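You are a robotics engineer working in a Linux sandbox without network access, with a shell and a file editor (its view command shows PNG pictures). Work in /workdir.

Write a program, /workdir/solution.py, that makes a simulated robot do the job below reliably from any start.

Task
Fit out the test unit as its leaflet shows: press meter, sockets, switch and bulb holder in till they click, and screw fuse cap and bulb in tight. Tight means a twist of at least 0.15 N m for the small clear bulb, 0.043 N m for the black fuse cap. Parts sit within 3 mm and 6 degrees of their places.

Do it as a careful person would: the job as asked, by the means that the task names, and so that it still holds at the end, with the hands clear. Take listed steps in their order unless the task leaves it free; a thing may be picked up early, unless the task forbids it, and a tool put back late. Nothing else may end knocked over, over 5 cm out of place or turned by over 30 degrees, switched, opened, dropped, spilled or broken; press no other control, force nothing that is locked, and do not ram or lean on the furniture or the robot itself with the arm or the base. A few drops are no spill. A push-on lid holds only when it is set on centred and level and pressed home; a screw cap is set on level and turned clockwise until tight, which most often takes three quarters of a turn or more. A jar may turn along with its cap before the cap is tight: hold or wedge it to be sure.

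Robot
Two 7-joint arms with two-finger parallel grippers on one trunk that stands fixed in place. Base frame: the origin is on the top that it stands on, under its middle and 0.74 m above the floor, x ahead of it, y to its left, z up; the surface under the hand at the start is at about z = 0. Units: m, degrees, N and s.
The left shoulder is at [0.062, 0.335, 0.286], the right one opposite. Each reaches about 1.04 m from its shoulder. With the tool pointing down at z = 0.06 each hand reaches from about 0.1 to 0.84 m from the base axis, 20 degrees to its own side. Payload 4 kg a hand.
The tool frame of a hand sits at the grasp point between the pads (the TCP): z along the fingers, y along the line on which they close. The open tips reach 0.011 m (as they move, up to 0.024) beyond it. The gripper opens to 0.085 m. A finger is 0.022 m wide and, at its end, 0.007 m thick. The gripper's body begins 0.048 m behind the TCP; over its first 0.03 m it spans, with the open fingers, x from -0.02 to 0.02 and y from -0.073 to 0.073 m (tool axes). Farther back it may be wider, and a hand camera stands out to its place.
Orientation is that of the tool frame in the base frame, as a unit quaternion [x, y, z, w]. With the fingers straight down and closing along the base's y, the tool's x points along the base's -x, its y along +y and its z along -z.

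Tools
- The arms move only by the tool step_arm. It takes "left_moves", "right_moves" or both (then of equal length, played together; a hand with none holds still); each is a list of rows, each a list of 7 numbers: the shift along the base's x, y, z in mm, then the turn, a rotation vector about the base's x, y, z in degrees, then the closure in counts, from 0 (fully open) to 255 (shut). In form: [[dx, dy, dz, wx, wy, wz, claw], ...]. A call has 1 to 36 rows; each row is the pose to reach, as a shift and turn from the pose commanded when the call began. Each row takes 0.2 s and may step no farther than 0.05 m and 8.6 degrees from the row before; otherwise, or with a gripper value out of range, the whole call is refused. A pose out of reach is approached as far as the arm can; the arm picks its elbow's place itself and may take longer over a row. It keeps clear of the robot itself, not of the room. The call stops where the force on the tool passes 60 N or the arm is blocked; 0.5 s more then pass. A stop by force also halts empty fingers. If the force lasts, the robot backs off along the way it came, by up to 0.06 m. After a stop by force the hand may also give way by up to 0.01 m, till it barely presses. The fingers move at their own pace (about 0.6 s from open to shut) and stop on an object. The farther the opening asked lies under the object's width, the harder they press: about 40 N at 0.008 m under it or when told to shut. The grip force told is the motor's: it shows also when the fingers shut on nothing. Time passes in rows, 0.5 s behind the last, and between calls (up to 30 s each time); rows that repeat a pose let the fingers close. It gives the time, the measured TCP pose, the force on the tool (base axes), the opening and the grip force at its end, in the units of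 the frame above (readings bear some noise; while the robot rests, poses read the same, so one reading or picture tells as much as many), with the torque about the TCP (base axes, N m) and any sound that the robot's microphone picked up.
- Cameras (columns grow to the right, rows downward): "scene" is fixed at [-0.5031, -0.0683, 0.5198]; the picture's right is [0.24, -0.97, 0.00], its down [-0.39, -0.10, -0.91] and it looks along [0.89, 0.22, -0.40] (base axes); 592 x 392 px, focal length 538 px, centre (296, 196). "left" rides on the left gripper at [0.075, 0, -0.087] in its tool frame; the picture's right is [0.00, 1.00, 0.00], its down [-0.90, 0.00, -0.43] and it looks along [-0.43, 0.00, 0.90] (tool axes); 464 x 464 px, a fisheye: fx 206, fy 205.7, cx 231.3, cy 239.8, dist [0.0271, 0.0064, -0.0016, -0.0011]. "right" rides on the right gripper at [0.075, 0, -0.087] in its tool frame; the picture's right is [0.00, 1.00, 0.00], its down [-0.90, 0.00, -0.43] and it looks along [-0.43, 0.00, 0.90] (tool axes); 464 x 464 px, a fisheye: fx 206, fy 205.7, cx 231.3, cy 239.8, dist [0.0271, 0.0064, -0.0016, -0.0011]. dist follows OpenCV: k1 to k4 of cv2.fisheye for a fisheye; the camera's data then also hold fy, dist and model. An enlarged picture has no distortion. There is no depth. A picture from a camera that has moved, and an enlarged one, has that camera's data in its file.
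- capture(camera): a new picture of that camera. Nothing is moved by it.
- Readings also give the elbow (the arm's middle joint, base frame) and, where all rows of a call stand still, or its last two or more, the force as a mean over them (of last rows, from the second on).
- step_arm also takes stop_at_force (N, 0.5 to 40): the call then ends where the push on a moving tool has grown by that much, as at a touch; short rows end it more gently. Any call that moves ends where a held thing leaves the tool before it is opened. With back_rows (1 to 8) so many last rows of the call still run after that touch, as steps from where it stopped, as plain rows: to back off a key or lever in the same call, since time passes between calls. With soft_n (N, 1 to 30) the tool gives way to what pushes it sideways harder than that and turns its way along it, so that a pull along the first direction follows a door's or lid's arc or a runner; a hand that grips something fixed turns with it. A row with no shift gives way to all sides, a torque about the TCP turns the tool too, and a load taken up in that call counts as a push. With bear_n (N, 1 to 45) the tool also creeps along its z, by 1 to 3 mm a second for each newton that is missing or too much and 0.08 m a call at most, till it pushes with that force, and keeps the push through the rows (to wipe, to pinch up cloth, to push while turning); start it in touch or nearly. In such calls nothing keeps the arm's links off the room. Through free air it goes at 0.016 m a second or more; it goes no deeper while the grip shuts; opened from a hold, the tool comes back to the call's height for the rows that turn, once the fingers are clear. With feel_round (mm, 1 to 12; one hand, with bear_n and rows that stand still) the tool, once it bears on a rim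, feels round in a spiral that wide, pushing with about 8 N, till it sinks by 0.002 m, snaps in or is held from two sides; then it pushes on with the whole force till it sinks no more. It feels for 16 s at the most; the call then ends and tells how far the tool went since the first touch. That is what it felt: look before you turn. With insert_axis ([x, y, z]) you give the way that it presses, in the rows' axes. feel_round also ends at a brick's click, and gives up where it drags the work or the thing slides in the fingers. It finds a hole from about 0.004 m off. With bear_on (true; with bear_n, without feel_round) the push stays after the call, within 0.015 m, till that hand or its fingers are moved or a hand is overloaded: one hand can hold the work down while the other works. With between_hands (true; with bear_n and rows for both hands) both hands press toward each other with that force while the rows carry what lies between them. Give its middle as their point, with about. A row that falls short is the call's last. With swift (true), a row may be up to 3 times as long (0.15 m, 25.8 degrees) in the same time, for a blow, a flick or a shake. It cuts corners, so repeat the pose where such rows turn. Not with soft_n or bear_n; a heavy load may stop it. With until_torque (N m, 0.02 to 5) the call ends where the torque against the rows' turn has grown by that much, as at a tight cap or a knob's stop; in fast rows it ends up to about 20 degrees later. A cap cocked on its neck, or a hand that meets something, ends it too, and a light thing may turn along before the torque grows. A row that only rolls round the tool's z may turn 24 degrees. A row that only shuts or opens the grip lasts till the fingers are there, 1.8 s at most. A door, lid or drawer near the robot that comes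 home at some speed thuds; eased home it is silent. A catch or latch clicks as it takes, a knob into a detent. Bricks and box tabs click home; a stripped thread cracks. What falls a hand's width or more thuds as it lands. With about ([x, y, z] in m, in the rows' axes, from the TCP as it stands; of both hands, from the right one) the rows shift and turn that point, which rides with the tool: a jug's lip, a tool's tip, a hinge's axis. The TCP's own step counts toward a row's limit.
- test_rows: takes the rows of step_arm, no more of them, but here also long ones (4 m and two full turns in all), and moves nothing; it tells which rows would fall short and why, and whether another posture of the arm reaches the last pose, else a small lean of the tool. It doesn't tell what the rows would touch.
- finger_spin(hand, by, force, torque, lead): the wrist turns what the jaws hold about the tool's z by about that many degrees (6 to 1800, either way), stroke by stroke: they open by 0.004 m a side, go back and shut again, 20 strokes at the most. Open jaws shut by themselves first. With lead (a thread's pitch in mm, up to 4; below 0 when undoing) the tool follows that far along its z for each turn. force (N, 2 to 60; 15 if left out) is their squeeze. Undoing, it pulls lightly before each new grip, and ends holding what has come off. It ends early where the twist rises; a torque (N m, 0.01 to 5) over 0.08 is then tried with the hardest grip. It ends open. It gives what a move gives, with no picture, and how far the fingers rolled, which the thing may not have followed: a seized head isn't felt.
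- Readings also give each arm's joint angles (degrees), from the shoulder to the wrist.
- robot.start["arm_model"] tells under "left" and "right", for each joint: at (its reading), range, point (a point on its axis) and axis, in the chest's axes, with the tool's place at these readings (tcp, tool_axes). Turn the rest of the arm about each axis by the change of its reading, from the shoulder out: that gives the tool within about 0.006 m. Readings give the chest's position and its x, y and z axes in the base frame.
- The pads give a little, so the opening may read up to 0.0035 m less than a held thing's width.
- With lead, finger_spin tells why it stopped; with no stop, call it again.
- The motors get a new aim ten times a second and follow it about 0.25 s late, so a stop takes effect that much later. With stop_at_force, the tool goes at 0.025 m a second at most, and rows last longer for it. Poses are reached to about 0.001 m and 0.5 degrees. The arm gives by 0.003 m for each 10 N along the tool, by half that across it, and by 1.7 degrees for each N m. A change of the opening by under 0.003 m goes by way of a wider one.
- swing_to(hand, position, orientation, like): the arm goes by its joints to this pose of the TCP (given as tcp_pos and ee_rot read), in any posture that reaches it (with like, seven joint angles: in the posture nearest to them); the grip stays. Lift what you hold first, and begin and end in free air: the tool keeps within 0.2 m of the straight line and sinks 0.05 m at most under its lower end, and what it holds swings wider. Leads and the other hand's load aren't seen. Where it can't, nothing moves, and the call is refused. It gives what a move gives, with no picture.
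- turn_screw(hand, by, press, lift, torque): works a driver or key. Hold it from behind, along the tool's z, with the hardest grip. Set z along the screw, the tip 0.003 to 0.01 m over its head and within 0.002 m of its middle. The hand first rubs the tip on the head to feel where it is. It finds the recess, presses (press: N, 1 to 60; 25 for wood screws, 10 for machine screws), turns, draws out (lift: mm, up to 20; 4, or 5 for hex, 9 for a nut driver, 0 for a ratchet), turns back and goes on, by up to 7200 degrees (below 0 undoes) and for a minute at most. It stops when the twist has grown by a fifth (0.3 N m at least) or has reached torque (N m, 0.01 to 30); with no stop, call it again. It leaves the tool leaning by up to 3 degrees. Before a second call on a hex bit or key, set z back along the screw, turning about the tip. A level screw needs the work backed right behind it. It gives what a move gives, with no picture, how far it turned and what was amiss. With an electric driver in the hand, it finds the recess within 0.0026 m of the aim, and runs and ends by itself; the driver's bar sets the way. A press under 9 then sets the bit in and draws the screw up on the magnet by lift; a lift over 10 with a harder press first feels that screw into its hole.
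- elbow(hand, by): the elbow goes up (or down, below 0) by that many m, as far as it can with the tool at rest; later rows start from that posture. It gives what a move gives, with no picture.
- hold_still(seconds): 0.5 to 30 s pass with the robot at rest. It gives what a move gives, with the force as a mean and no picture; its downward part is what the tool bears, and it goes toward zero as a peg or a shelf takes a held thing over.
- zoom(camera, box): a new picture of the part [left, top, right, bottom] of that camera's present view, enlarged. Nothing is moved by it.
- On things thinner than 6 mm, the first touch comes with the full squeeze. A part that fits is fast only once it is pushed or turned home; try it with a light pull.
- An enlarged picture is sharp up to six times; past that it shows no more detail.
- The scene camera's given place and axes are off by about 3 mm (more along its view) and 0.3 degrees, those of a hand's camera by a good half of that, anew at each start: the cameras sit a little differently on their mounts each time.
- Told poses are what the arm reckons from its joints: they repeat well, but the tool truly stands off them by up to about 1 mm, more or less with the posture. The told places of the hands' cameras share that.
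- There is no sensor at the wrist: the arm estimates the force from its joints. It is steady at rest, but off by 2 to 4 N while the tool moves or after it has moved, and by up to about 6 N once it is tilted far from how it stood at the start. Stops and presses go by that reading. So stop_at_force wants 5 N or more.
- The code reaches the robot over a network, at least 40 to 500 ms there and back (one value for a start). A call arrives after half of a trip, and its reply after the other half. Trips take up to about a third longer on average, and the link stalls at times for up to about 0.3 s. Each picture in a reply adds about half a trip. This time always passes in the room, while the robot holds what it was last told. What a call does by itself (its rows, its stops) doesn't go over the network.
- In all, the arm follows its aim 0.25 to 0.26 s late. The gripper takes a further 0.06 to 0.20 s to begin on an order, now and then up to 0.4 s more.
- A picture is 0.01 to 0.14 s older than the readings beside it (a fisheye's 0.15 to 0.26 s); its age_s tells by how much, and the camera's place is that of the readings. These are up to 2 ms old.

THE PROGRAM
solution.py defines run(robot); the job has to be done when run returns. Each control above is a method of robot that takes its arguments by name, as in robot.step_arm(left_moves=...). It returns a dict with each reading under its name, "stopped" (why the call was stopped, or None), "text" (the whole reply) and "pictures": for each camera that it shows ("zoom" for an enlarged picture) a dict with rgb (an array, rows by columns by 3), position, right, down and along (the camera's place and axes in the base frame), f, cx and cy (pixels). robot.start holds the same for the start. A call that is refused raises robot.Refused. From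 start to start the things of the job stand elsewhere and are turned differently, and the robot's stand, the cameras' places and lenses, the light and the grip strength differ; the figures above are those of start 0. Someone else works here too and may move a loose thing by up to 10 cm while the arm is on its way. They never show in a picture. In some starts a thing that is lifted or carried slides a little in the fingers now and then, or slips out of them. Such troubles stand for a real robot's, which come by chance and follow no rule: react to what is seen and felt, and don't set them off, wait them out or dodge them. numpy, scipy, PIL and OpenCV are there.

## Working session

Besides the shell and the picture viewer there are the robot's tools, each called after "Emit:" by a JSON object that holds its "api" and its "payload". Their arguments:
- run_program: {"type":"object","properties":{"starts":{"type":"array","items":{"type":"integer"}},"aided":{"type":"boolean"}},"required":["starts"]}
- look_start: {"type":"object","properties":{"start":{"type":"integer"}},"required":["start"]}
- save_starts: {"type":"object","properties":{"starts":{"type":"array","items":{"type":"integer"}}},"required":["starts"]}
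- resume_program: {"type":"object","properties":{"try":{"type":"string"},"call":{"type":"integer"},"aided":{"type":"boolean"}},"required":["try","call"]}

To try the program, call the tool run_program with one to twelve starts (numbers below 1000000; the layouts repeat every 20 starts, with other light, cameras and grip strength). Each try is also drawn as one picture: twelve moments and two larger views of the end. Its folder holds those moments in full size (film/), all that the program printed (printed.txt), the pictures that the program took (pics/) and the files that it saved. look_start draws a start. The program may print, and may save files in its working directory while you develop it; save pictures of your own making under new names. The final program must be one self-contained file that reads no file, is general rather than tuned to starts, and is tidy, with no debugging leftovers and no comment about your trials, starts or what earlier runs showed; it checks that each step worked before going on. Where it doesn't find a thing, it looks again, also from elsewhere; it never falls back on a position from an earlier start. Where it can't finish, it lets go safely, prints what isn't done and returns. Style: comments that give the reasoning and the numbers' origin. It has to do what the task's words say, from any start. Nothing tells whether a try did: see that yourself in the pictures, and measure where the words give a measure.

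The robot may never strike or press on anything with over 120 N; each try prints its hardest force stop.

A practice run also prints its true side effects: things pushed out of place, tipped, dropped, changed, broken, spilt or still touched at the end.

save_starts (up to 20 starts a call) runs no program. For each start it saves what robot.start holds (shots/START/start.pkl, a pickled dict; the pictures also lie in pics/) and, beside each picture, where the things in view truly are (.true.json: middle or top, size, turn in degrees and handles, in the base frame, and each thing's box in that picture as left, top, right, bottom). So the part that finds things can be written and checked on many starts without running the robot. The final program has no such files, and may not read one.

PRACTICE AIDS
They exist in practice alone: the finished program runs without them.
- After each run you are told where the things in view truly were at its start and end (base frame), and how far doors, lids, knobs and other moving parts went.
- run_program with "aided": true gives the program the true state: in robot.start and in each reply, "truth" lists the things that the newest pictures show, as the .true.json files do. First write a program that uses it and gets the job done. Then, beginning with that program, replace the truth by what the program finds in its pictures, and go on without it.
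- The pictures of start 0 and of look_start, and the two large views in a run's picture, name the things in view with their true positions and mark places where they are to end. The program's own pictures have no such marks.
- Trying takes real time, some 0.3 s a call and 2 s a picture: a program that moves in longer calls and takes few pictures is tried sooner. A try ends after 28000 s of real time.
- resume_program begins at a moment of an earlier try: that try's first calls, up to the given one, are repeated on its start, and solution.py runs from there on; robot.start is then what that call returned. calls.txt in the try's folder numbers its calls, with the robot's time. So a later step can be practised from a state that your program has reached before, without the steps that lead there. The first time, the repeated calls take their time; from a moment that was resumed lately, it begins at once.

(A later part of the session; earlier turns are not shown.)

```bash
cd /workdir && cat src/60_plan.py
```

```text
# --------------------------------------------------------------------------------------- planning

# hold: the tool's pose in the part's frame. square: whether the pads lie flat on its sides.
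# shallow: whether only their tips do.
Grasp = namedtuple("Grasp", "hold width opening square shallow cost")
# where: the part's pose. host: the thing in whose hole that is, if any. hover: the tool's pose in
# free air from which it gets there in a straight line.
Place = namedtuple("Place", "where host hover cost")
Move = namedtuple("Move", "part arm grasp source target")


def grasps(part, most=14, leans=range(-60, 61, 10)):
    """Ways to take hold of a part as it lies, plainest first, up to some cost.

    The hand may be turned, lean in the plane of its pads, roll round what is round, hold with the
    pads' side or only their tips, and open less widely.
    """
    lying = 20 < tilt_of(part.pose) < 160
    boxlike = len(part.handles[0].corners) == 8
    heading = heading_of(part.pose[:3, 2 if lying else 0])
    rolls = (0, -15, 15, -30, 30) if lying and not boxlike else (0,)
    options = []
    for style in itertools.product(range(0, 360, 15), leans, rolls, (0, -4, 4, -8, 8),
                                   (False, True), (11, 6), (False, True)):
        turn, lean, roll, offset, shallow, play, spare = style
        square = turn % (180 if lying else 90 if boxlike else 15) == 0
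        cost = (abs(lean) / 15 + abs(roll) / 10 + (offset / 3.5) ** 2 + 2 * shallow
                + 2 * (play < 10) + 4 * spare + 6 * (not square))
        if cost < most:
            options.append((cost, square, style))
    for cost, square, (turn, lean, roll, offset, shallow, play, spare) in sorted(options):
        handle = part.handles[spare]
        frame = pose(*apply(part.pose, handle.centre), heading + turn, 0, roll)
        across = apply(inv(frame) @ part.pose, handle.corners)[:, 1]
        width = np.ptp(across) + 2 * handle.rounding
        depth = part.bite / (3 if shallow else 1) - np.interp(width, OPENINGS, TIPS)
        hand = (frame @ pose(0, (across.min() + across.max()) / 2, pitch=lean) @ DOWNWARD
                @ pose(offset, 0, depth))
        if width + play < OPENINGS[-1]:
            yield Grasp(inv(part.pose) @ hand, width, round(width + play), square, shallow, cost)


class Planner:
    """Chooses the next move that brings a part nearer to being fitted."""

    def __init__(self, bench):
        self.bench, self.failed = bench, []

    def access(self, arm, part, grasp, host=None, margin=2.0):
        """How an arm gets to and from a grasp on a part, as a Place; None if it can't."""
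        bench, where = self.bench, part.pose @ grasp.hold
        angles = arm.angles_for(where)
        if angles is None or abs(angles[6]) > 135:
            return None
        hand, held = hand_model(grasp.opening), part.at(inv(grasp.hold))
        others = bench.things(part, bench.table)
        # The fingers may come down on a host as the part ends its way into the hole.
        end = shifted(where, 7 * UP) if host else where
        if (hand.at(end).gap(others, margin) < margin
                or hand.at(where).gap([bench.table, part], 1.5) < 1.5):
            return None
        at_end = bench.clearance(arm, end, [hand], others)
        for way in [UP] if host else [UP, -where[:3, 2]]:
            least = at_end
            for distance in range(15, 166, 15):
                if least < margin:
                    break
                hover = shifted(where, distance * way)
                least = min(least, bench.clearance(arm, hover, [hand], others))
                if hand.at(hover).gap([part], 1.5) < 1.5:
                    break
                if distance > 40 and bench.clearance(
                        arm, hover, [hand, held], bench.things(part) + [part]) >= FREE:
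                    return Place(part.pose, host, hover, strain(angles) + 12 / least)
        return None

    def moves(self, part, choices, targets, margin):
        bench = self.bench
        verticals = np.reshape([where[2, :3] for where, _ in targets], (-1, 3))
        # A part that is held askew may turn in the fingers: it can only be set down as it was.
        alike = (verticals @ part.pose[2, :3] > 0.99) & np.equal([h for _, h in targets], None)
        for grasp in choices:
            # At the target, the hand is to roll by 33 degrees at most and to lean by 62.
            _, rolled, pointing = (verticals @ grasp.hold[:3, :3]).T
            fitting = (abs(rolled) < 0.55) & (pointing < -0.47) & (alike | grasp.square)
            for arm in bench.arms if fitting.any() else ():
                source = self.access(arm, part, grasp, margin=margin)
                target = source and self.place(arm, part, grasp, itertools.compress(targets, fitting))
                if target:
                    yield Move(part, arm, grasp, source, target)

    def place(self, arm, part, grasp, targets):
        """The easiest of the targets, pairs of a pose and a host, to put a held part at."""
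        def awkwardness(target):
            angles = arm.angles_for(target[0] @ grasp.hold)
            return np.inf if angles is None else strain(angles)

        for where, host in sorted(targets, key=awkwardness)[:30]:
            place = self.access(arm, part.at(where), grasp, host)
            # A part is only stood where it can be taken straight to its seat from.
            if place and (host is self.bench.unit or tilt_of(where) > 10
                          or self.direct(part.at(where), among=2)):
                return place
        return None

    def best(self, moves, among):
        def cost(move):
            # What has gone wrong is tried in another way next time, if there is one.
            repeated = sum(norm(step_between(other.source.hover, move.source.hover)) < 25
                           for other in self.failed if other.arm is move.arm)
            return (move.grasp.cost + move.source.cost + move.target.cost + 2 * repeated
                    + 3 * (move.arm is not self.bench.arm))

        def passable(move):
            part, arm, grasp, source, target = move
            hand, held = hand_model(grasp.opening), part.at(inv(grasp.hold))
            return (self.bench.route(arm, arm.hub, source.hover, [hand]) is not None
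                    and self.bench.route(arm, source.hover, target.hover, [hand, held]) is not None)

        return first(filter(passable, sorted(itertools.islice(moves, among), key=cost)))

    def spots(self, part):
        """For each arm, a few well spread points of the table in easy reach and with room."""
        bench = self.bench
        points = np.array(list(itertools.product(range(60, 660, 15), range(-400, 560, 15), [10.0])))
        room = -bench.past_edge(points)
        for thing in bench.things(part, bench.table):
            for solid in thing.solids:
                room = np.minimum(room, solid.distance(apply(inv(thing.pose), points)))
        usable = room > part.radius + 5
        for arm in 3 * bench.arms:
            stretch = abs(norm(points[:, :2] - arm.shoulder[:2], axis=1) - 480)
            merit = np.minimum(room, 90) - 0.1 * stretch - 0.03 * norm(points - part.middle, axis=1)
            merit[~usable | (stretch > 200)] = -np.inf
            if np.isfinite(merit.max()):
                spot = points[merit.argmax()]
                usable &= norm(points - spot, axis=1) > 70
                yield spot

    def on_table(self, part, attitudes, level=0.0):
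        return [(part.resting(pose(*spot, yaw) @ shifted(attitude, -attitude[:3, 3])
                              @ pose(*-part.centre), level), None)
                for spot in self.spots(part) for attitude in attitudes for yaw in range(0, 360, 30)]

    def upright_places(self, part):
        """Lists of targets at which a part can wait upright, the safer list first."""
        stand = self.bench.stand
        if part.nest is not None and stand.pose is not None:
            yield [(stand.pose @ part.nest @ pose(yaw=yaw), stand) for yaw in range(0, 360, 15)]
        yield self.on_table(part, [np.eye(4)])

    def direct(self, part, among=24):
        """The best move straight to the part's seat, with the hand along the part's axis."""
        if tilt_of(part.pose) > 10:
            return None
        unit = self.bench.unit
        targets = [(unit.pose @ part.perch @ pose(yaw=yaw), unit)
                   for yaw in range(0, 360, part.repeat)]
        # What is screwed in must be held on the axis about which the hand turns.
        choices = [grasp for grasp in grasps(part, 4, [0])
                   if not grasp.shallow and (not part.thread or norm(grasp.hold[:2, 3]) < 2)]
        return self.best(self.moves(part, choices, targets, 2.5), among)

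    def aside(self, part, targets):
        """The best move to one of some targets, by any grasp, with a wide margin if possible."""
        return first(self.best(self.moves(part, grasps(part, most), targets, margin), 8)
                     for most, margin in ((8, 5), (14, 1.5)) if targets)

    def can_be_raised(self, part, target_lists):
        """Whether a part that lies on its side is easily stood up at any of some targets."""
        choices = [grasp for grasp in grasps(part, 5.5, (-50, -40, 40, 50)) if grasp.shallow]
        return any(first(self.moves(part, choices, targets, 8)) for targets in target_lists)

    def shift(self, part):
        """A move that stands a part up in a free place, or else makes that easier next time."""
        def target_lists():
            as_it_is = self.on_table(part, [part.pose])
            if tilt_of(part.pose) > 135:
                # Tipped by 70 degrees, a part that stood on its head sinks onto its side. It is
                # let go just above the table, since a pad's corner comes lower than the part.
                sides = [pose(pitch=110) @ pose(yaw=spin) for spin in (0, 90, 180, 270)]
                yield self.on_table(part, sides, 3.0)
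            else:
                upright = list(self.upright_places(part))
                yield from upright
                if tilt_of(part.pose) < 10:
                    return
                handy = (each for each in as_it_is if self.can_be_raised(part.at(each[0]), upright))
                yield list(itertools.islice(handy, 6))
            yield as_it_is

        return first(self.aside(part, targets) for targets in target_lists())

    def next_move(self, part):
        """A move of the part, or else of a neighbour that hems it in; None if there is neither."""
        gaps = {other: part.gap([other], 60) for other in self.bench.parts
                if other is not part and not other.fitted and other.pose is not None}
        neighbours = [other for other in sorted(gaps, key=gaps.get) if gaps[other] < 60]
        return self.direct(part) or first(self.shift(each) for each in [part, *neighbours])
```

```bash
cd /workdir && cat src/10_head.py src/20_shapes.py src/25_models.py
```

```text
"""Fit out the test unit as its leaflet shows.

The leaflet's steps are: meter, both sockets, switch, fuse cap, bulb holder, bulb.

Everything on the table is known by a model made of convex solids. The same models serve to
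find things in the hand cameras' pictures, to measure their poses by their outlines, and to keep
the hands off them. A part that can't go straight from where it lies to its place is first set
down somewhere better. Just before a part goes in, it and the unit are measured from one camera
pose, so that the errors of the arm drop out.

Lengths are in mm, angles in degrees. A pose is a 4 x 4 matrix, in the base frame unless its name
says otherwise.
"""
import contextlib
import copy
import itertools
import re
from collections import namedtuple
from functools import cached_property, lru_cache

import cv2
import numpy as np
from numpy.linalg import inv, norm
from scipy.ndimage import gaussian_filter1d, maximum_filter, minimum_filter
from scipy.spatial import ConvexHull
from scipy.spatial.transform import Rotation


class Setback(Exception):
    """A step didn't work out; its text says how that showed."""


def first(results):
    """The first of the results that isn't None; later ones aren't worked out."""
    return next((result for result in results if result is not None), None)


# ------------------------------------------------------------------------------------------ poses

UP = np.array([0.0, 0.0, 1.0])


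def pose(x=0.0, y=0.0, z=0.0, yaw=0.0, pitch=0.0, roll=0.0):
    """A frame at (x, y, z), turned about z, then about its new y, then about its new x."""
    angles = np.radians([yaw, pitch, roll])
    (cz, cy, cx), (sz, sy, sx) = np.cos(angles), np.sin(angles)
    return np.array([[cz * cy, cz * sy * sx - sz * cx, cz * sy * cx + sz * sx, x],
                     [sz * cy, sz * sy * sx + cz * cx, sz * sy * cx - cz * sx, y],
                     [-sy, cy * sx, cy * cx, z], [0, 0, 0, 1]])


def apply(frame, points):
    return np.asarray(points, float) @ frame[:3, :3].T + frame[:3, 3]


def shifted(frame, shift):
    new = frame.copy()
    new[:3, 3] += shift
    return new


def moved(frame, step):
    """The frame shifted by step[:3] and turned about its own origin by the vector step[3:]."""
    new = shifted(frame, step[:3])
    new[:3, :3] = Rotation.from_rotvec(step[3:], degrees=True).as_matrix() @ frame[:3, :3]
    return new


def step_between(start, end):
    """The step for which moved(start, step) is end."""
    turn = Rotation.from_matrix(end[:3, :3] @ start[:3, :3].T).as_rotvec(degrees=True)
    return np.r_[end[:3, 3] - start[:3, 3], turn]


def heading_of(vector):
    return np.degrees(np.arctan2(vector[1], vector[0]))


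def tilt_of(frame):
    return np.degrees(np.arccos(np.clip(frame[2, 2], -1, 1)))


def wrapped(angle):
    return (angle + 180) % 360 - 180


def unit_length(vectors):
    return vectors / (norm(vectors, axis=-1, keepdims=True) + 1e-12)


# pose(x, y, z, yaw, pitch) @ DOWNWARD is a hand whose fingers point down, whose camera lies toward
# yaw, and which leans by pitch to the camera's side.
DOWNWARD = pose(roll=180)


# ----------------------------------------------------------------------------------------- shapes

# Typical RGB values of faces that look upward. They are only compared in log colour and against
# the table in the same picture, so brightness and colour cast don't matter.
TABLE = (62, 80, 98)
BLACK = (46, 49, 52)
WHITE = (170, 176, 175)
BEIGE = (167, 167, 151)
GREEN = (73, 94, 83)
RED = (148, 48, 45)
BRASS = (155, 133, 62)
PALE_BLUE = (105, 127, 143)
GLASS = (110, 119, 120)
CREAM = (140, 143, 132)
STEEL = (125, 142, 155)
WOOD = (129, 105, 73)
BROWN = (36, 27, 17)
GREY = (85, 88, 88)
PAPER = (170, 172, 170)


class Solid:
    """A convex piece of a model: the hull of some corners, grown by the radius of its edges."""

    def __init__(self, corners, colour=BLACK, rounding=0.0):
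        self.corners = np.array(corners, float)
        self.colour, self.rounding, self.sunk = colour, rounding, 0.0
        self.centre = (self.corners.min(0) + self.corners.max(0)) / 2
        self.radius = norm(self.corners - self.centre, axis=1).max() + 2 * rounding
        hull = ConvexHull(self.corners)
        self.planes = np.unique(hull.equations.round(5), axis=0) - [0, 0, 0, rounding]
        normals = hull.equations[:, :3]
        creases = [(np.delete(hull.simplices[i], k), (i, j))
                   for i, around in enumerate(hull.neighbors) for k, j in enumerate(around)
                   if i < j and normals[i] @ normals[j] < 0.9999]
        self.edges = self.corners[np.array([ends for ends, _ in creases])]
        self.flanks = normals[np.array([faces for _, faces in creases])]

    @cached_property
    def wire(self):
        """Points along the edges. Two convex solids can't meet unless an edge of one does."""
        spacing = max(2, self.radius / 20)
        return np.vstack([self.corners] + [np.linspace(a, b, int(norm(b - a) / spacing) + 2)[1:-1]
                                           for a, b in self.edges if norm(b - a) > 2 * spacing])

    def outline(self, eye, spacing):
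        """Evenly spaced points of the outline seen from eye, and the way outward at each."""
        sight = unit_length(eye - self.edges[:, 0])
        on_outline = np.einsum("efk,ek->ef", self.flanks, sight).prod(1) < 0
        start = self.edges[on_outline, 0]
        along = self.edges[on_outline, 1] - start
        lengths = norm(np.cross(along, sight[on_outline]), axis=1)
        ends = np.cumsum(lengths)
        marks = np.arange(spacing / 2, lengths.sum(), spacing)
        edge = np.searchsorted(ends, marks)
        points = start[edge] + along[edge] * (1 - (ends[edge] - marks) / lengths[edge])[:, None]
        outward = unit_length(np.cross(along[edge], eye - points))
        outward *= np.sign(np.sum(outward * (points - self.centre), 1))[:, None]
        return points + self.rounding * outward, outward

    def entry(self, eye, rays):
        """How far each ray from eye goes till it enters the solid; infinite if it doesn't."""
        reach = np.full(len(rays), np.inf, np.float32)
        to_centre = self.centre - eye
        near = np.flatnonzero(to_centre @ to_centre - (rays @ to_centre) ** 2 < self.radius ** 2)
        rate = self.planes[:, :3] @ rays[near].T + 1e-12
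        crossing = -(self.planes[:, :3] @ eye + self.planes[:, 3])[:, None] / rate
        enters = np.where(rate < 0, crossing, 0).max(0)
        leaves = np.where(rate > 0, crossing, np.inf).min(0)
        reach[near] = np.where((0 < enters) & (enters < leaves), enters, np.inf)
        return reach

    def distance(self, points):
        """A lower bound of each point's distance from the solid, exact in front of a face."""
        return (self.planes[:, :3] @ points.T + self.planes[:, 3:]).max(0)


def box(xs, ys, zs, colour=BLACK, rounding=0.0):
    spans = [(min(span) + rounding, max(span) - rounding) for span in (xs, ys, zs)]
    return Solid(list(itertools.product(*spans)), colour, rounding)


def block(width, depth, zs, colour=BLACK, at=(0, 0), rounding=0.0):
    return box((at[0] - width / 2, at[0] + width / 2), (at[1] - depth / 2, at[1] + depth / 2), zs,
               colour, rounding)


def turned(profile, colour=BLACK, at=(0, 0)):
    """A solid of revolution from pairs of diameter and height."""
    return Solid([(at[0] + d / 2 * np.cos(a), at[1] + d / 2 * np.sin(a), z)
                  for d, z in profile for a in np.radians(range(0, 360, 12))], colour)


def cylinder(diameter, zs, colour=BLACK, at=(0, 0)):
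    return turned([(diameter, z) for z in zs], colour, at)


class Thing:
    """A model and where it is; pose is None while that isn't known.

    plain: whether it looks like its model. Other things only hide what is behind them.
    repeat: the turn about its axis after which it is the same again.
    fallen: how else than upright it can rest, as pairs of a tilt and a turn about its axis.
    merit: how well it matched the picture in which it was recognised.
    """
    repeat, fallen, merit = 360, (), 0.0

    def __init__(self, name, solids, where=None, plain=True):
        self.name, self.solids, self.pose, self.plain = name, solids, where, plain
        self.corners = np.vstack([solid.corners for solid in solids])
        self.centre = (self.corners.min(0) + self.corners.max(0)) / 2
        self.radius = norm(self.corners - self.centre, axis=1).max() + 2
        self.spheres = np.array([[*solid.centre, solid.radius] for solid in solids])

    @property
    def middle(self):
        return apply(self.pose, self.centre)

    def at(self, where):
        twin = copy.copy(self)
        twin.pose = where
        return twin

    def resting(self, where, level=0.0):
        """The pose where, raised or lowered till the thing rests on that level."""
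        foot = where[2, 3] if tilt_of(where) < 1 else apply(where, self.corners)[:, 2].min()
        return shifted(where, (level - foot) * UP)

    def gap(self, others, enough):
        """The least distance to the other things, up to enough; below 0 if they overlap."""
        least, middle = enough, self.middle
        for other in others:
            if norm(middle - other.middle) > self.radius + other.radius + least:
                continue
            there = inv(other.pose) @ self.pose
            centres = apply(there, self.spheres[:, :3])
            for theirs in other.solids:
                for k in np.flatnonzero(theirs.distance(centres) - self.spheres[:, 3] < least):
                    mine = self.solids[k]
                    least = min(
                        least, theirs.distance(apply(there, mine.wire)).min() - mine.rounding,
                        mine.distance(apply(inv(there), theirs.wire)).min() - theirs.rounding)
                    if least < 0:
                        return least
        return least


# ----------------------------------------------------------------------------------------- models

# All sizes are measured from enlarged pictures. A model's origin is the middle of its foot. Seen
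# from the unit's labelled front, its x points right and its y to the back.
PANEL = 56.0
METER_AT, HOLDER_AT = (-56, 34), (54, 32)
BLACK_AT, WHITE_AT, SWITCH_AT, FUSE_AT = (-70, -34), (-12, -34), (38, -34), (77, -34)
BULB_NEST, FUSE_NEST = (24, 0), (-30, 0)
STAND_TOP = 26.0


def cutout(width, depth, at):
    """A hole in the unit's 3 mm panel. Its outline lies on its walls, under a 0.7 mm chamfer."""
    hole = block(width, depth, (PANEL, PANEL + 0.05), BLACK, at)
    walls = block(width, depth, (PANEL - 3, PANEL - 0.7), BLACK, at)
    hole.edges, hole.flanks, hole.sunk = walls.edges, walls.flanks * [-1, -1, 1], 5.0
    return hole


def socket(colour):
    rings = [cylinder(6.5, (29.3, 29.4), BRASS, (x, 0)) for x in (-9.5, 9.5)]
    bores = [cylinder(5.4, (29.4, 29.5), BLACK, (x, 0)) for x in (-9.5, 9.5)]
    return [block(34.7, 38.7, (20.2, 29.3), colour, rounding=1.1), block(28, 32, (2, 20.2)),
            *rings, *bores]


def wedge(width, section):
    return [Solid([(x, y, z) for x in (-width / 2, width / 2) for y, z in section], PAPER)]


UNIT = [block(200, 150, (0, PANEL), BEIGE, rounding=1.0),
        cutout(48.7, 36.7, METER_AT), cutout(28.7, 28.7, HOLDER_AT),
        cutout(28.7, 32.7, BLACK_AT), cutout(28.7, 32.7, WHITE_AT), cutout(14.7, 20.7, SWITCH_AT),
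        cylinder(18, (PANEL, PANEL + 4), BLACK, FUSE_AT),
        block(190, 13, (PANEL, PANEL + 0.2), GREEN, (0, -63)),
        block(244, 24, (0, 4), BEIGE)]
STAND = [block(95.8, 47.8, (0, STAND_TOP), WOOD, rounding=0.4),
         cylinder(28, (STAND_TOP, STAND_TOP + 0.05), BROWN, BULB_NEST),
         cylinder(7.1, (STAND_TOP, STAND_TOP + 0.05), BROWN, FUSE_NEST)]
# The leaflet's origin is the middle of its lower edge, from which it leans back on its easel.
LEAFLET = wedge(428, [(-1, 0), (136, 266), (146, 266), (192, 0)])
# It is recognised by its hem, with bare table before it.
LEAFLET_HEM = wedge(420, [(0, 0), (35, 66), (35, 0)]) + [block(480, 60, (0, 0.05), TABLE)]

# A part's first solid is the one to hold it by.
METER = [block(54.8, 42.8, (20, 29), rounding=0.9), block(48, 36, (2, 20)),
         block(40, 28, (29, 29.2), PALE_BLUE, (-3.5, 2)),
         cylinder(5.5, (29, 30), BRASS, (21.6, -14))]
SWITCH = [block(19, 25, (14.2, 23.3), rounding=1.6), block(14, 20, (2, 14.2)),
          block(11, 17, (23.3, 25.4), RED)]
FUSE_CAP = [turned([(17.2, 21.3), (17.2, 32), (14.3, 33.3)]), cylinder(5.1, (5, 21.3), GLASS),
            cylinder(5.1, (0.5, 5), GREY), cylinder(5, (5, 5.1), WHITE)]
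HOLDER = [cylinder(39, (15.6, 38), WHITE), cylinder(42, (12, 15.6), WHITE),
          block(28, 28, (1.7, 12), WHITE), cylinder(32, (38, 38.05), GREY)]
BULB = [turned([(44.7 * np.cos(a), 51.5 + 22.35 * np.sin(a))
                for a in np.radians(range(-84, 85, 12))], GLASS),
        turned([(9.5, 0.4), (26.1, 8.7), (26.1, 24.4)], STEEL), cylinder(26.1, (24.4, 24.5), CREAM),
        turned([(26.1, 24.5), (28.2, 36)], GLASS)]

Thread = namedtuple("Thread", "turns pitch torque")


class Part(Thing):
    """A thing to be fitted.

    seat: its pose in the unit's frame when it is home.
    perch: the same when it rests on its catches or on the start of its thread.
    lead_in: how deep its foot is in the hole when it is perched.
    bite: how far the fingers' tips go past the middle of its first solid.
    nest: for a part that hardly stands on its own, its pose in the stand's frame.
    spare: the solid to hold it by where the first is out of reach; by default the whole part.
    """

    def __init__(self, name, solids, seat, lead_in, repeat, fallen, bite, thread=None, nest=None,
                 spare=None):
        super().__init__(name, solids)
        self.seat, self.lead_in, self.repeat, self.fallen = seat, lead_in, repeat, fallen
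        self.bite, self.thread, self.nest = bite, thread, nest
        self.turned, self.fitted = 0.0, False
        self.perch = seat @ pose(z=thread.turns * thread.pitch if thread else 4)
        self.handles = solids[0], spare or Solid(self.corners, rounding=solids[0].rounding)


def parts_in_order():
    """The parts as the leaflet lists them.

    The bites keep the tips 2 mm above a flange's underside. The torques are twice what the task
    asks, since the wrist's twist is only an estimate.
    """
    boxlike = [(79, 0), (79, 90), (180, 0)]
    return [
        Part("meter", METER, pose(*METER_AT, 36), 16, 360, boxlike + [(79, 180), (79, 270)], 2),
        Part("black socket", socket(BLACK), pose(*BLACK_AT, 36), 16, 180, boxlike, 2.5),
        Part("white socket", socket(WHITE), pose(*WHITE_AT, 36), 16, 180, boxlike, 2.5),
        Part("switch", SWITCH, pose(*SWITCH_AT, 42), 10, 180, boxlike, 2.5),
        Part("fuse cap", FUSE_CAP, pose(*FUSE_AT, 40), 18, 15, [(90, 0), (180, 0)], 4.5,
             Thread(2, 1.0, 0.09), pose(*FUSE_NEST, 6)),
        Part("bulb holder", HOLDER, pose(*HOLDER_AT, 44), 8, 90, [(94, 0), (94, 45), (180, 0)], 8),
        Part("bulb", BULB, pose(*HOLDER_AT, 60), 11, 15, [(77, 0)], 10,
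             Thread(3, 3.63, 0.3), pose(*BULB_NEST, 4), spare=BULB[1])]


# The gripper's opening at some counts of its closure, and how far its tips then reach past the TCP.
OPENINGS = (0, 18.2, 34.8, 52, 85.3)
COUNTS = (255, 200, 150, 100, 0)
TIPS = (23.9, 24.1, 23.1, 20.6, 11.0)
PAD_CORNER = 5.0


def fingers(opening):
    """Each finger's 22 by 37.5 mm rubber pad, its grey flank toward the camera, and its back."""
    tip, solids = np.interp(opening, OPENINGS, TIPS), []
    edge = [(11, tip - 37.5)] + [
        (11 - PAD_CORNER * (1 - np.cos(a)), tip - PAD_CORNER * (1 - np.sin(a)))
        for a in np.radians(range(0, 91, 15))]
    for side in (-1, 1):
        inner, rubber, outer, back = side * (opening / 2 + np.array([0, 1.65, 6.55, 14.5]))
        solids += [Solid([(s * x, y, z) for x, z in edge for s in (-1, 1) for y in (inner, outer)]),
                   Solid([(x + 0.05, y, z) for x, z in edge[:4] for y in (rubber, outer)], GREY),
                   box((-6, 6), (outer, back), (tip - 44, tip - 5))]
    return solids


@lru_cache(maxsize=None)
def hand_model(opening):
    """The gripper in its tool frame: fingers, their linkages, palm, body, plug, camera, mount."""
    tip, inner = np.interp(opening, OPENINGS, TIPS), opening / 2
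    crank_y, crank_z = 65 + opening / 12, -69 - opening / 4.25
    linkage = [(inner + 1, tip - 40), (inner + 17, tip - 36), (inner + 33, tip - 44),
               (crank_y, crank_z + 5), (crank_y, crank_z - 7), (8, -80)]
    return Thing("hand", [
        *fingers(opening),
        *[Solid([(x, side * y, z) for x in (-19, 19) for y, z in linkage]) for side in (-1, 1)],
        block(36, 84, (-100, -48)), cylinder(78, (-175, -95)),
        box((-55, -35), (-18, 18), (-122, -79)), box((62, 95), (-13, 13), (-118, -80)),
        box((36, 76), (-45, 45), (-165, -133))], np.eye(4), plain=False)


# The robot's fixed parts: the mast with its foot and plates, and the arms' columns with the 16 mm
# that the robot itself keeps from them.
TRUNK = Thing("trunk", [
    cylinder(100, (0, 40), GREY), block(72, 72, (40, 60)), cylinder(60, (60, 87)),
    Solid([(x, s * y, z) for x, y in ((-115, 37), (75, 28)) for s in (-1, 1) for z in (87, 110)]),
    Solid(apply(pose(z=110, pitch=-13.2), cylinder(34, (0, 600)).corners)),
    cylinder(136, (0, 340), WHITE, (60, 330)), cylinder(136, (0, 340), WHITE, (60, -330))],
    np.eye(4), plain=False)
# Upper arm, forearm, and from the wrist to the TCP, as robot.start["arm_model"] gives them.
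UPPER_ARM, FOREARM, WRIST = 420.8, 314.4, 309.5
LINKS = [Thing("link", [cylinder(diameter, span, WHITE)], plain=False) for diameter, span in (
    (104, (-50, UPPER_ARM + 50)), (94, (-50, FOREARM + 45)), (84, (-45, WRIST - 165)))]
```

```bash
cd /workdir && cat src/30_vision.py src/35_search.py src/40_arm.py
```

```text
# ----------------------------------------------------------------------------------------- vision

def log_colour(rgb):
    """Brightness and two hues on a log scale. Hue counts threefold, as shadows leave it alone."""
    red, green, blue = np.moveaxis(np.log(np.asarray(rgb, np.float32) + 12), -1, 0)
    return np.stack([(red + green + blue) / 3, 3 * (blue - red), 3 * (green - red)], -1)


def sample(image, pixels):
    pixels = pixels.astype(np.float32)
    return cv2.remap(image, pixels[..., 0], pixels[..., 1], cv2.INTER_LINEAR,
                     borderMode=cv2.BORDER_REPLICATE)


class View:
    """A picture and the pose of its camera (x right, y down, z along the view)."""

    def __init__(self, picture, camera):
        self.rgb = np.asarray(picture["rgb"], np.float32)
        self.camera, self.eye = camera, camera[:3, 3]
        self.focal = np.array([picture["f"], picture.get("fy", picture["f"])])
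        self.centre = np.array([picture["cx"], picture["cy"]]) - 0.5
        self.size = np.array(self.rgb.shape[1::-1])
        self.fisheye = picture.get("model") == "fisheye"
        if self.fisheye:
            self.angles = np.linspace(0, 1.6, 400)
            self.radii = self.angles * np.polyval([*picture["dist"][::-1], 1], self.angles ** 2)

    def project(self, points):
        local = (points - self.eye) @ self.camera[:3, :3]
        if self.fisheye:
            angle = np.arctan2(norm(local[..., :2], axis=-1), local[..., 2])
            radius = np.interp(angle, self.angles, self.radii)
            flat = unit_length(local[..., :2]) * radius[..., None]
        else:
            flat = local[..., :2] / np.maximum(local[..., 2:], 1e-3)
        return self.centre + self.focal * flat

    def rays(self, pixels):
        flat = (pixels - self.centre) / self.focal
        radius = norm(flat, axis=-1, keepdims=True)
        angle = np.interp(radius, self.radii, self.angles) if self.fisheye else np.arctan(radius)
        local = np.concatenate([unit_length(flat) * np.sin(angle), np.cos(angle)], -1)
        return local @ self.camera[:3, :3].T

    def shows(self, pixels):
        """Whether pixels lie in the picture. A fisheye's rim can't be enlarged and is left out."""
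        if self.fisheye:
            return norm(pixels - self.centre, axis=-1) < 0.46 * self.size[0]
        return np.all((pixels > 3) & (pixels < self.size - 4), -1)

    def shows_point(self, points):
        return self.shows(self.project(points))


def entries(things, eye, rays):
    """For each solid of the things (rows), how far each ray (columns) goes till it enters."""
    rows = []
    for thing in things:
        local_eye, local_rays = apply(inv(thing.pose), eye), rays @ thing.pose[:3, :3]
        rows += [solid.entry(local_eye, local_rays) for solid in thing.solids]
    return np.array(rows)


def visible_outline(thing, others, eye):
    """Points of a thing's outlines that can be seen from eye against another colour.

    Gives the points, the way outward at each and the step in log colour to expect that way.
    """
    spacing = thing.radius / 40
    pieces = [solid.outline(apply(inv(thing.pose), eye), spacing) for solid in thing.solids]
    owner = np.repeat(np.arange(len(pieces)), [len(points) for points, _ in pieces])
    points = apply(thing.pose, np.vstack([points for points, _ in pieces]))
    outward = np.vstack([way for _, way in pieces]) @ thing.pose[:3, :3].T
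    solids = [solid for each in [thing, *others] for solid in each.solids]
    # A ray that passes just outside an outline meets what hides it, or else its background.
    reach = entries([thing, *others], eye, unit_length(points + 0.2 * outward - eye))
    reach[owner, np.arange(len(points))] = np.inf
    slack = 0.7 + np.array([solid.sunk for solid in thing.solids])[owner]
    opaque = [solid.colour != GLASS for solid in solids]
    seen = reach[opaque].min(0) > norm(points - eye, axis=1) - slack
    colours = log_colour([solid.colour for solid in solids] + [TABLE])
    step = colours[np.where(np.isfinite(reach.min(0)), reach.argmin(0), -1)] - colours[owner]
    keep = seen & (norm(step, axis=1) > 0.2)
    return points[keep], outward[keep], unit_length(step[keep])


def find_edges(view, pixels, normals, steps, span):
    """How many pixels along each normal the expected colour step lies, and whether it was found."""
    offsets = np.arange(-round(span) - 4, round(span) + 4.1, 0.5)
    line = pixels[:, None] + normals[:, None] * offsets[:, None]
    aside = (normals[:, ::-1] * [-1, 1])[:, None]
    profile = np.mean([sample(view.rgb, line + k * aside) for k in range(-2, 3)], 0)
    slope = 2 * gaussian_filter1d(log_colour(profile), 2, axis=1, order=1)
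    strength = np.einsum("nsk,nk->ns", slope, steps)
    peak = (strength >= np.roll(strength, 1, 1)) & (strength > np.roll(strength, -1, 1))
    peak &= (strength > 0.02) & (strength > 0.4 * norm(slope, axis=2)) & (abs(offsets) <= span + 1)
    merit = peak * np.sqrt(abs(strength)) * np.exp(-0.5 * (offsets / span) ** 2)
    found = offsets[merit.argmax(1)]
    # A lens blurs light, not log colour, so the edge's exact place is taken from linear values.
    rise = norm(gaussian_filter1d((profile / 255) ** 2.2, 1.5, axis=1, order=1), axis=2)
    for _ in range(3):
        weight = rise ** 2 * np.exp(-0.5 * ((offsets - found[:, None]) / 1.5) ** 2) + 1e-20
        found = weight @ offsets / weight.sum(1)
    return found, peak.any(1)


# found: how many points of the outline lie on an edge. share: their share of the visible outline.
Match = namedtuple("Match", "where found share")


def fit(thing, view, others, freedom, spans=(3, 1.5, 0.8, 0.5), expected=None):
    """The pose at which a thing's outlines lie on the edges in a picture.

    freedom: how far the pose may be off the expected one (by default thing.pose): along and about
        the base's axes, or a 6 x 6 matrix whose columns are such steps. The turns are about the
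        middle of the thing's first solid.
    spans: how far from the outline edges are sought, round by round.
    """
    expected = thing.pose if expected is None else expected
    pivot = np.eye(6)
    pivot[:3, 3:] = np.radians(np.cross(np.eye(3), expected[:3, :3] @ thing.solids[0].centre))
    freedom = pivot @ (np.diag(freedom) if np.ndim(freedom) == 1 else freedom)
    where = thing.pose
    for span in spans:
        points, outward, steps = visible_outline(thing.at(where), others, view.eye)
        shown = view.shows_point(points)
        points, outward, steps = points[shown], outward[shown], steps[shown]
        if len(points) < 20:
            return Match(where, 0, 0.0)
        pixels = view.project(points)
        along = view.project(points + 0.1 * np.cross(outward, unit_length(points - view.eye)))
        normals = unit_length((along - pixels)[:, ::-1] * [-1, 1])
        per_mm = np.sum((view.project(points + 0.1 * outward) - pixels) * normals, 1) / 0.1
        normals, per_mm = normals * np.sign(per_mm)[:, None], abs(per_mm)
        pixel_span = max(span * np.median(per_mm), 2.5)
        gaps, found = find_edges(view, pixels, normals, steps, pixel_span)
        lever = np.radians(np.cross(points - where[:3, 3], outward))
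        slopes, left = (np.c_[outward, lever] * per_mm[:, None])[found], gaps[found]
        # Least squares with Cauchy weights. Neighbouring edge points err together, so each counts
        # as if it were uncertain by 3 pixels against the freedom.
        design, wanted = slopes @ freedom, left + slopes @ step_between(expected, where)
        for width in (1, 0.5, 0.3, 0.3):
            weighted = design.T / (1 + (left / (width * pixel_span)) ** 2) / 3 ** 2
            amounts = np.linalg.solve(weighted @ design + np.eye(6), weighted @ wanted)
            left = wanted - design @ amounts
        where = moved(expected, freedom @ amounts)
    close = np.sum(abs(left) < 0.8 * pixel_span)
    return Match(where, close, close / len(points))


# ------------------------------------------------------------------------------------ recognition

# Shadows and shading change brightness, so it counts for less when areas are compared.
AREA_WEIGHTS = np.float32([0.7, 1, 1])


def render(things, eye, rays):
    """For a grid of rays: the colour that they meet, how far off, and whether on a plain thing."""
    reach = entries(things, eye, rays.reshape(-1, 3)).reshape(-1, *rays.shape[:2])
    colours = log_colour([solid.colour for thing in things for solid in thing.solids])
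    plain = np.array([thing.plain for thing in things for _ in thing.solids])
    nearest, depth = reach.argmin(0), reach.min(0)
    # The light comes from above: upright faces are about half as bright as level ones.
    slopes = np.gradient(rays * np.minimum(depth, 1e4)[..., None], axis=(0, 1))
    shade = (1 - abs(unit_length(np.cross(*slopes))[..., 2:])) * [0.65, 0, 0]
    return (colours[nearest] - shade) * AREA_WEIGHTS, depth, plain[nearest] & np.isfinite(depth)


def squared(colours):
    return np.sum(colours ** 2, -1)


def resting(shift, turn):
    """The freedom for fitting a thing that rests on a level face."""
    return [shift, shift, 1.0, 0.3, 0.3, turn]


class Patch:
    """A picture laid out on a level square, beside what the known things would show there."""

    def __init__(self, view, known, centre, reach, cell):
        self.view, self.eye, self.known = view, view.eye, known
        self.centre, self.cell = np.array(centre, float), cell
        self.half = int(reach / cell)
        marks = cell * np.arange(-self.half, self.half + 1)
        self.points = self.centre + np.stack(np.meshgrid(marks, marks, [0.0]), -1)[:, :, 0]
        self.rays = unit_length(self.points - self.eye)
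        pixels = view.project(self.points)
        blur = 0.4 * np.median(norm(np.diff(pixels, axis=0), axis=-1))
        self.seen = log_colour(sample(cv2.GaussianBlur(view.rgb, (0, 0), blur), pixels))
        self.seen *= AREA_WEIGHTS
        self.expected, self.depth, plain = render(known, self.eye, self.rays)
        # Things measured from elsewhere may show 3 mm off, so their borders tell nothing.
        border, brightness = 2 * int(3 / cell + 0.5) + 1, self.expected[..., 0]
        even = maximum_filter(brightness, border) - minimum_filter(brightness, border) < 0.1
        self.valid = even & plain & view.shows(pixels)
        self.ground = self.eye + self.rays * np.minimum(self.depth, 1e4)[..., None]
        self.heights = self.ground[..., 2]
        # The table is the only large blue thing, and serves as the picture's colour reference.
        off_table = self.seen - log_colour(TABLE) * AREA_WEIGHTS
        blue = self.valid & (self.heights < 1) & (squared(off_table[..., 1:]) < 0.7 ** 2)
        cast = np.median(off_table[blue], 0) if blue.sum() > 50 else np.zeros(3, np.float32)
        self.seen -= cast
        self.bare = blue & (squared((off_table - cast)[..., 1:]) < 0.55 ** 2)
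        self.surprise = squared(self.seen - self.expected)

    def explained(self, thing):
        """The share of the surprise in and around its outline that a thing does away with, and the
        share of the thing that is in sight."""
        colour, depth, covered = render([thing], self.eye, self.rays)
        shown = self.valid & (depth < self.depth)
        gain = np.sum((self.surprise - squared(self.seen - colour))[shown])
        around = self.valid & maximum_filter(shown, 7)
        return gain / (self.surprise[around].sum() + 1), shown.sum() / max(covered.sum(), 1)

    def slide(self, thing):
        """The level shift with which a thing explains most: the share explained, and its pose."""
        way = apply(thing.pose, thing.corners) - self.eye
        cast = self.eye + way * ((self.centre[2] - self.eye[2]) / way[:, 2:]) - self.centre
        cells = (cast[:, 1::-1] / self.cell + self.half).astype(int)
        low, high = np.clip([cells.min(0) - 5, cells.max(0) + 7], 0, 2 * self.half + 1)
        colour, _, covered = render([thing], self.eye, self.rays[low[0]:high[0], low[1]:high[1]])
        # The sums of explained(), multiplied out so that they become correlations.
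        counts = self.valid & (self.heights < thing.middle[2] + thing.radius)

        def correlate(image, template):
            return cv2.matchTemplate((image.T * counts.T).T.astype(np.float32),
                                     template.astype(np.float32), cv2.TM_CCORR)

        gain = (correlate(self.surprise - squared(self.seen), covered)
                + correlate(np.dstack([self.seen, counts]),
                            np.dstack([2 * colour, -squared(colour)]) * covered[..., None]))
        share = gain / (correlate(self.surprise, maximum_filter(covered, 7))
                        + 0.2 * covered.sum() + 1)
        best = np.unravel_index(share.argmax(), share.shape)
        return share[best], shifted(thing.pose, np.r_[(best - low)[::-1] * self.cell, 0])

    def likeliest(self, guesses):
        """The few of the guesses that explain most, each slid to where it does so."""
        slid = sorted([(*self.slide(guess), guess) for guess in guesses], key=lambda each: -each[0])
        return [guess.at(where) for share, where, guess in slid[:8] if share > slid[0][0] - 0.15]

    def strange_spots(self, within):
        """The middle and radius of each area where table, stand or panel don't look as expected."""
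        level = abs(self.heights[..., None] - [0, STAND_TOP, PANEL]).min(-1) < 0.02
        strange = (within & level & minimum_filter(self.valid, 3) & ~self.bare
                   & (self.surprise > 0.6 ** 2))
        count, labels = cv2.connectedComponents(maximum_filter(strange, 5).astype(np.uint8))
        for label in range(1, count):
            area = strange & (labels == label)
            if area.sum() * self.cell ** 2 > 80:  # a third of the fuse cap, the smallest part
                # A part's middle is about 15 mm above what it is seen against.
                rays = self.rays[area]
                points = self.eye + rays * (self.depth[area] + 15 / rays[:, 2])[:, None]
                middle = (points.min(0) + points.max(0)) / 2
                yield middle, norm(points - middle, axis=1).max()


def judged(thing, patches, freedom=resting(4, 8)):
    """A twin of the thing, fitted to some pictures of one spot, with its merit of up to 1.

    Areas tell the things apart; edges tell by small details which way up and round they lie.
    """
    merits = []
    for patch in patches:
        match = fit(thing, patch.view, patch.known, freedom)
        explained, in_sight = patch.explained(thing.at(match.where))
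        merits.append((explained + match.share) / 2 * min(1, 0.5 + in_sight))
        thing = thing.at(match.where if merits[-1] == max(merits) else thing.pose)
    thing.merit = np.mean(sorted(merits)[-2:])  # from some side it may be half hidden
    return thing


# ------------------------------------------------------------------------------------------- arms

def camera_pose(picture):
    axes = np.column_stack([picture["right"], picture["down"], picture["along"]])
    return moved(np.eye(4), np.r_[1000 * np.array(picture["position"]),
                                  Rotation.from_matrix(axes).as_rotvec(degrees=True)])


class Arm:
    """One arm with its gripper and camera.

    held: what it carries, posed in the tool frame.
    aim: the commanded tool pose, from which rows count. The true one scatters round it by 0.4 mm.
    """

    def __init__(self, robot, side):
        self.robot, self.side, self.reading = robot, side, robot.start
        self.closure, self.held, self.aim = 0, None, self.pose
        left = side == "left"
        self.shoulder = np.array([60, 330 if left else -330, 285.8])
        # The signs that turn the joints' readings into the angles used here, alike for both arms.
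        self.senses = np.array([-1, 1, 1, 1, 1, 1, 1] if left else [1, 1, -1, 1, -1, 1, -1])
        # Ready, the hand is over the middle of the table and above the leaflet. Parked, the arm
        # stands upright on its column, where the other one passes under it.
        self.ready = np.array([-35 if left else 50, 19, 0, 79, 0, 82, 0])
        self.parked = np.array([5 if left else 50, -12, 0, 22, 0, 105, 0])
        self.hub = self.frames(self.ready)[-1]
        self.lens = robot.start["pictures"][side]
        self.told_mount = self.mount = inv(self.pose) @ camera_pose(self.lens)

    def read(self, name):
        return np.array(self.reading[f"{self.side}_{name}"], float)

    @property
    def pose(self):
        turn = Rotation.from_quat(self.read("ee_rot")).as_rotvec(degrees=True)
        return moved(np.eye(4), np.r_[1000 * self.read("tcp_pos"), turn])

    @property
    def angles(self):
        return self.read("joint angles") * self.senses

    @property
    def width(self):
        return 1000 * float(self.read("gripper_width"))

    @property
    def hand(self):
        return hand_model(round(self.width))

    def frames(self, angles):
        """The frames at shoulder, elbow, wrist and TCP, each with z along the next link."""
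        upper = pose(*self.shoulder, angles[0], angles[1])
        fore = upper @ pose(0, 0, UPPER_ARM, angles[2], angles[3])
        wrist = fore @ pose(0, 0, FOREARM, angles[4], angles[5])
        return upper, fore, wrist, wrist @ pose(0, 0, WRIST, angles[6] + 180)

    def links(self, angles):
        return [link.at(frame) for link, frame in zip(LINKS, self.frames(angles))]

    def body(self):
        return [self.hand.at(self.pose)] + self.links(self.angles)

    def angles_for(self, where, passing=False):
        """The joint angles for a tool pose with the elbow up; None near a limit or singularity.

        In passing, the arm may come nearer to these than where it is to work.
        """
        slack = 5 * passing
        wrist = where[:3, 3] - WRIST * where[:3, 2] - self.shoulder
        span = norm(wrist)
        if not 258 - slack < span < 726 + slack:  # the elbow bent by 142 and by 18 degrees
            return None
        bend = np.arccos((span ** 2 - UPPER_ARM ** 2 - FOREARM ** 2) / (2 * UPPER_ARM * FOREARM))
        lean = np.arccos(wrist[2] / span) - np.arcsin(FOREARM * np.sin(bend) / span)
        heading, lean, bend = heading_of(wrist), np.degrees(lean), np.degrees(bend)
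        rest = pose(yaw=heading, pitch=lean + bend)[:3, :3].T @ where[:3, :3]
        angles = np.array([heading, lean, 0, bend, heading_of(rest[:, 2]), tilt_of(rest),
                           -heading_of(rest[2])])
        fine = (abs(heading) < 150 + slack and lean > 5 - 4 * slack
                and abs(angles[4]) < 130 + slack and 10 - slack < angles[5] < 110 + slack)
        return angles if fine else None

    def act(self, control, **arguments):
        try:
            self.reading = getattr(self.robot, control)(**arguments)
        except self.robot.Refused as refusal:
            raise Setback(f"{control} was refused: {refusal}") from refusal
        self.aim = self.pose
        return self.reading

    def follow(self, poses, **options):
        """Go through the poses, one a row. Tells whether the arm got to the last of them."""
        for done in range(0, len(poses), 22):  # less than half a turn a call
            start, batch = self.aim, poses[done:done + 22]
            rows = [[*step_between(start, where).tolist(), self.closure] for where in batch]
            reply = self.act("step_arm", **{f"{self.side}_moves": rows}, **options)
            off = step_between(batch[-1], self.pose)
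            if "on the row's line" in reply["text"]:
                way = unit_length(np.array(rows[-1][:3]))
                self.aim = shifted(batch[-1], way * (way @ off[:3]))
            if reply["stopped"] or norm(off) > 6:
                return False
            # A little of each miss is believed, so that a lasting one wears off.
            self.aim = moved(batch[-1], 0.15 * off)
        return True

    def line(self, goal, stride=20.0, **options):
        step = step_between(self.aim, goal)
        rows = int(max(norm(step[:3]) / stride, norm(step[3:]) / 5)) + 1
        return self.follow([moved(self.aim, step * (k + 1) / rows) for k in range(rows)], **options)

    def shift(self, way, stride=10.0, **options):
        return self.line(shifted(self.aim, way), stride, **options)

    def set_opening(self, opening):
        closure = int(round(np.interp(opening, OPENINGS, COUNTS)))
        if closure != self.closure:
            self.closure = closure
            self.follow([self.aim] * 2)

    def swing(self, angles):
        """Go to a posture by the joints. Where no way is found at once, it is taken in parts."""
        for parts in (1, 2, 3):
            try:
                for stage in np.linspace(self.angles, angles, parts + 1)[1:]:
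                    goal = self.frames(stage)[-1]
                    self.act("swing_to", hand=self.side, position=(goal[:3, 3] / 1000).tolist(),
                             orientation=Rotation.from_matrix(goal[:3, :3]).as_quat().tolist(),
                             like=(stage * self.senses).tolist())
            except Setback:
                continue
            if norm(step_between(self.pose, goal)) < 20:
                return
            break
        raise Setback(f"the {self.side} arm didn't get where it was to swing")

    def raise_elbow(self):
        """The elbow drifts aside as the tool turns. This puts it back where it is planned for."""
        planned = self.angles_for(self.pose)
        if planned is not None:
            off = self.frames(planned)[1][:3, 3] - self.frames(self.angles)[1][:3, 3]
            if norm(off) > 70:
                self.act("elbow", hand=self.side, by=float(off[2]) / 1000 + 0.02)

    def view(self, picture):
        return View(picture, camera_pose(picture) @ inv(self.told_mount) @ self.mount)

    def wide_view(self):
        """The geometry of the whole picture that the camera would take now."""
        return View(self.lens, self.pose @ self.mount)

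    def capture(self):
        return self.view(self.robot.capture(camera=self.side)["pictures"][self.side])

    def zoom(self, point, radius):
        """An enlarged picture of a ball around a point; six times at most, as more adds nothing."""
        wide = self.wide_view()
        ball = unit_length(np.array(list(itertools.product((-1, 0, 1), repeat=3))))
        pixels = wide.project(point + radius * ball)
        side = np.clip(np.ptp(pixels, axis=0).max(), wide.size[0] / 6, wide.size[0] / 2)
        corner = np.clip((pixels.min(0) + pixels.max(0) - side) / 2, 0, wide.size - side)
        frame = [int(edge) for edge in (*corner, *(corner + side))]
        return self.view(self.robot.zoom(camera=self.side, box=frame)["pictures"]["zoom"])

    def calibrate(self):
        """Find where the camera truly sits on the hand, from how it sees the open fingers."""
        hand = self.pose
        view = self.zoom(hand[:3, 3], 56)
        # Behind the black fingers lies blue table or something light: pale blue stands for both.
        backdrop = [Thing("backdrop", [block(900, 900, (60, 70), PALE_BLUE)], hand)]
        model = Thing("fingers", fingers(self.width))
        match = max(
            (fit(model.at(hand @ pose(*offset)), view, backdrop, [4, 4, 4, 0, 0, 0],
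                 (4, 3, 2, 1, 0.5), expected=hand)
             for offset in itertools.product((-2, 2), repeat=3)), key=lambda each: each.share)
        if match.share < 0.4:
            raise Setback(f"the {self.side} camera doesn't show its fingers")
        self.mount = inv(match.where) @ hand @ self.mount


def strain(angles):
    """How awkward a posture is: each term reaches 1 some way before its joint's limit."""
    return np.sum(((angles[3:] - [85, 0, 60, 0]) / [60, 100, 55, 100]) ** 4)
```

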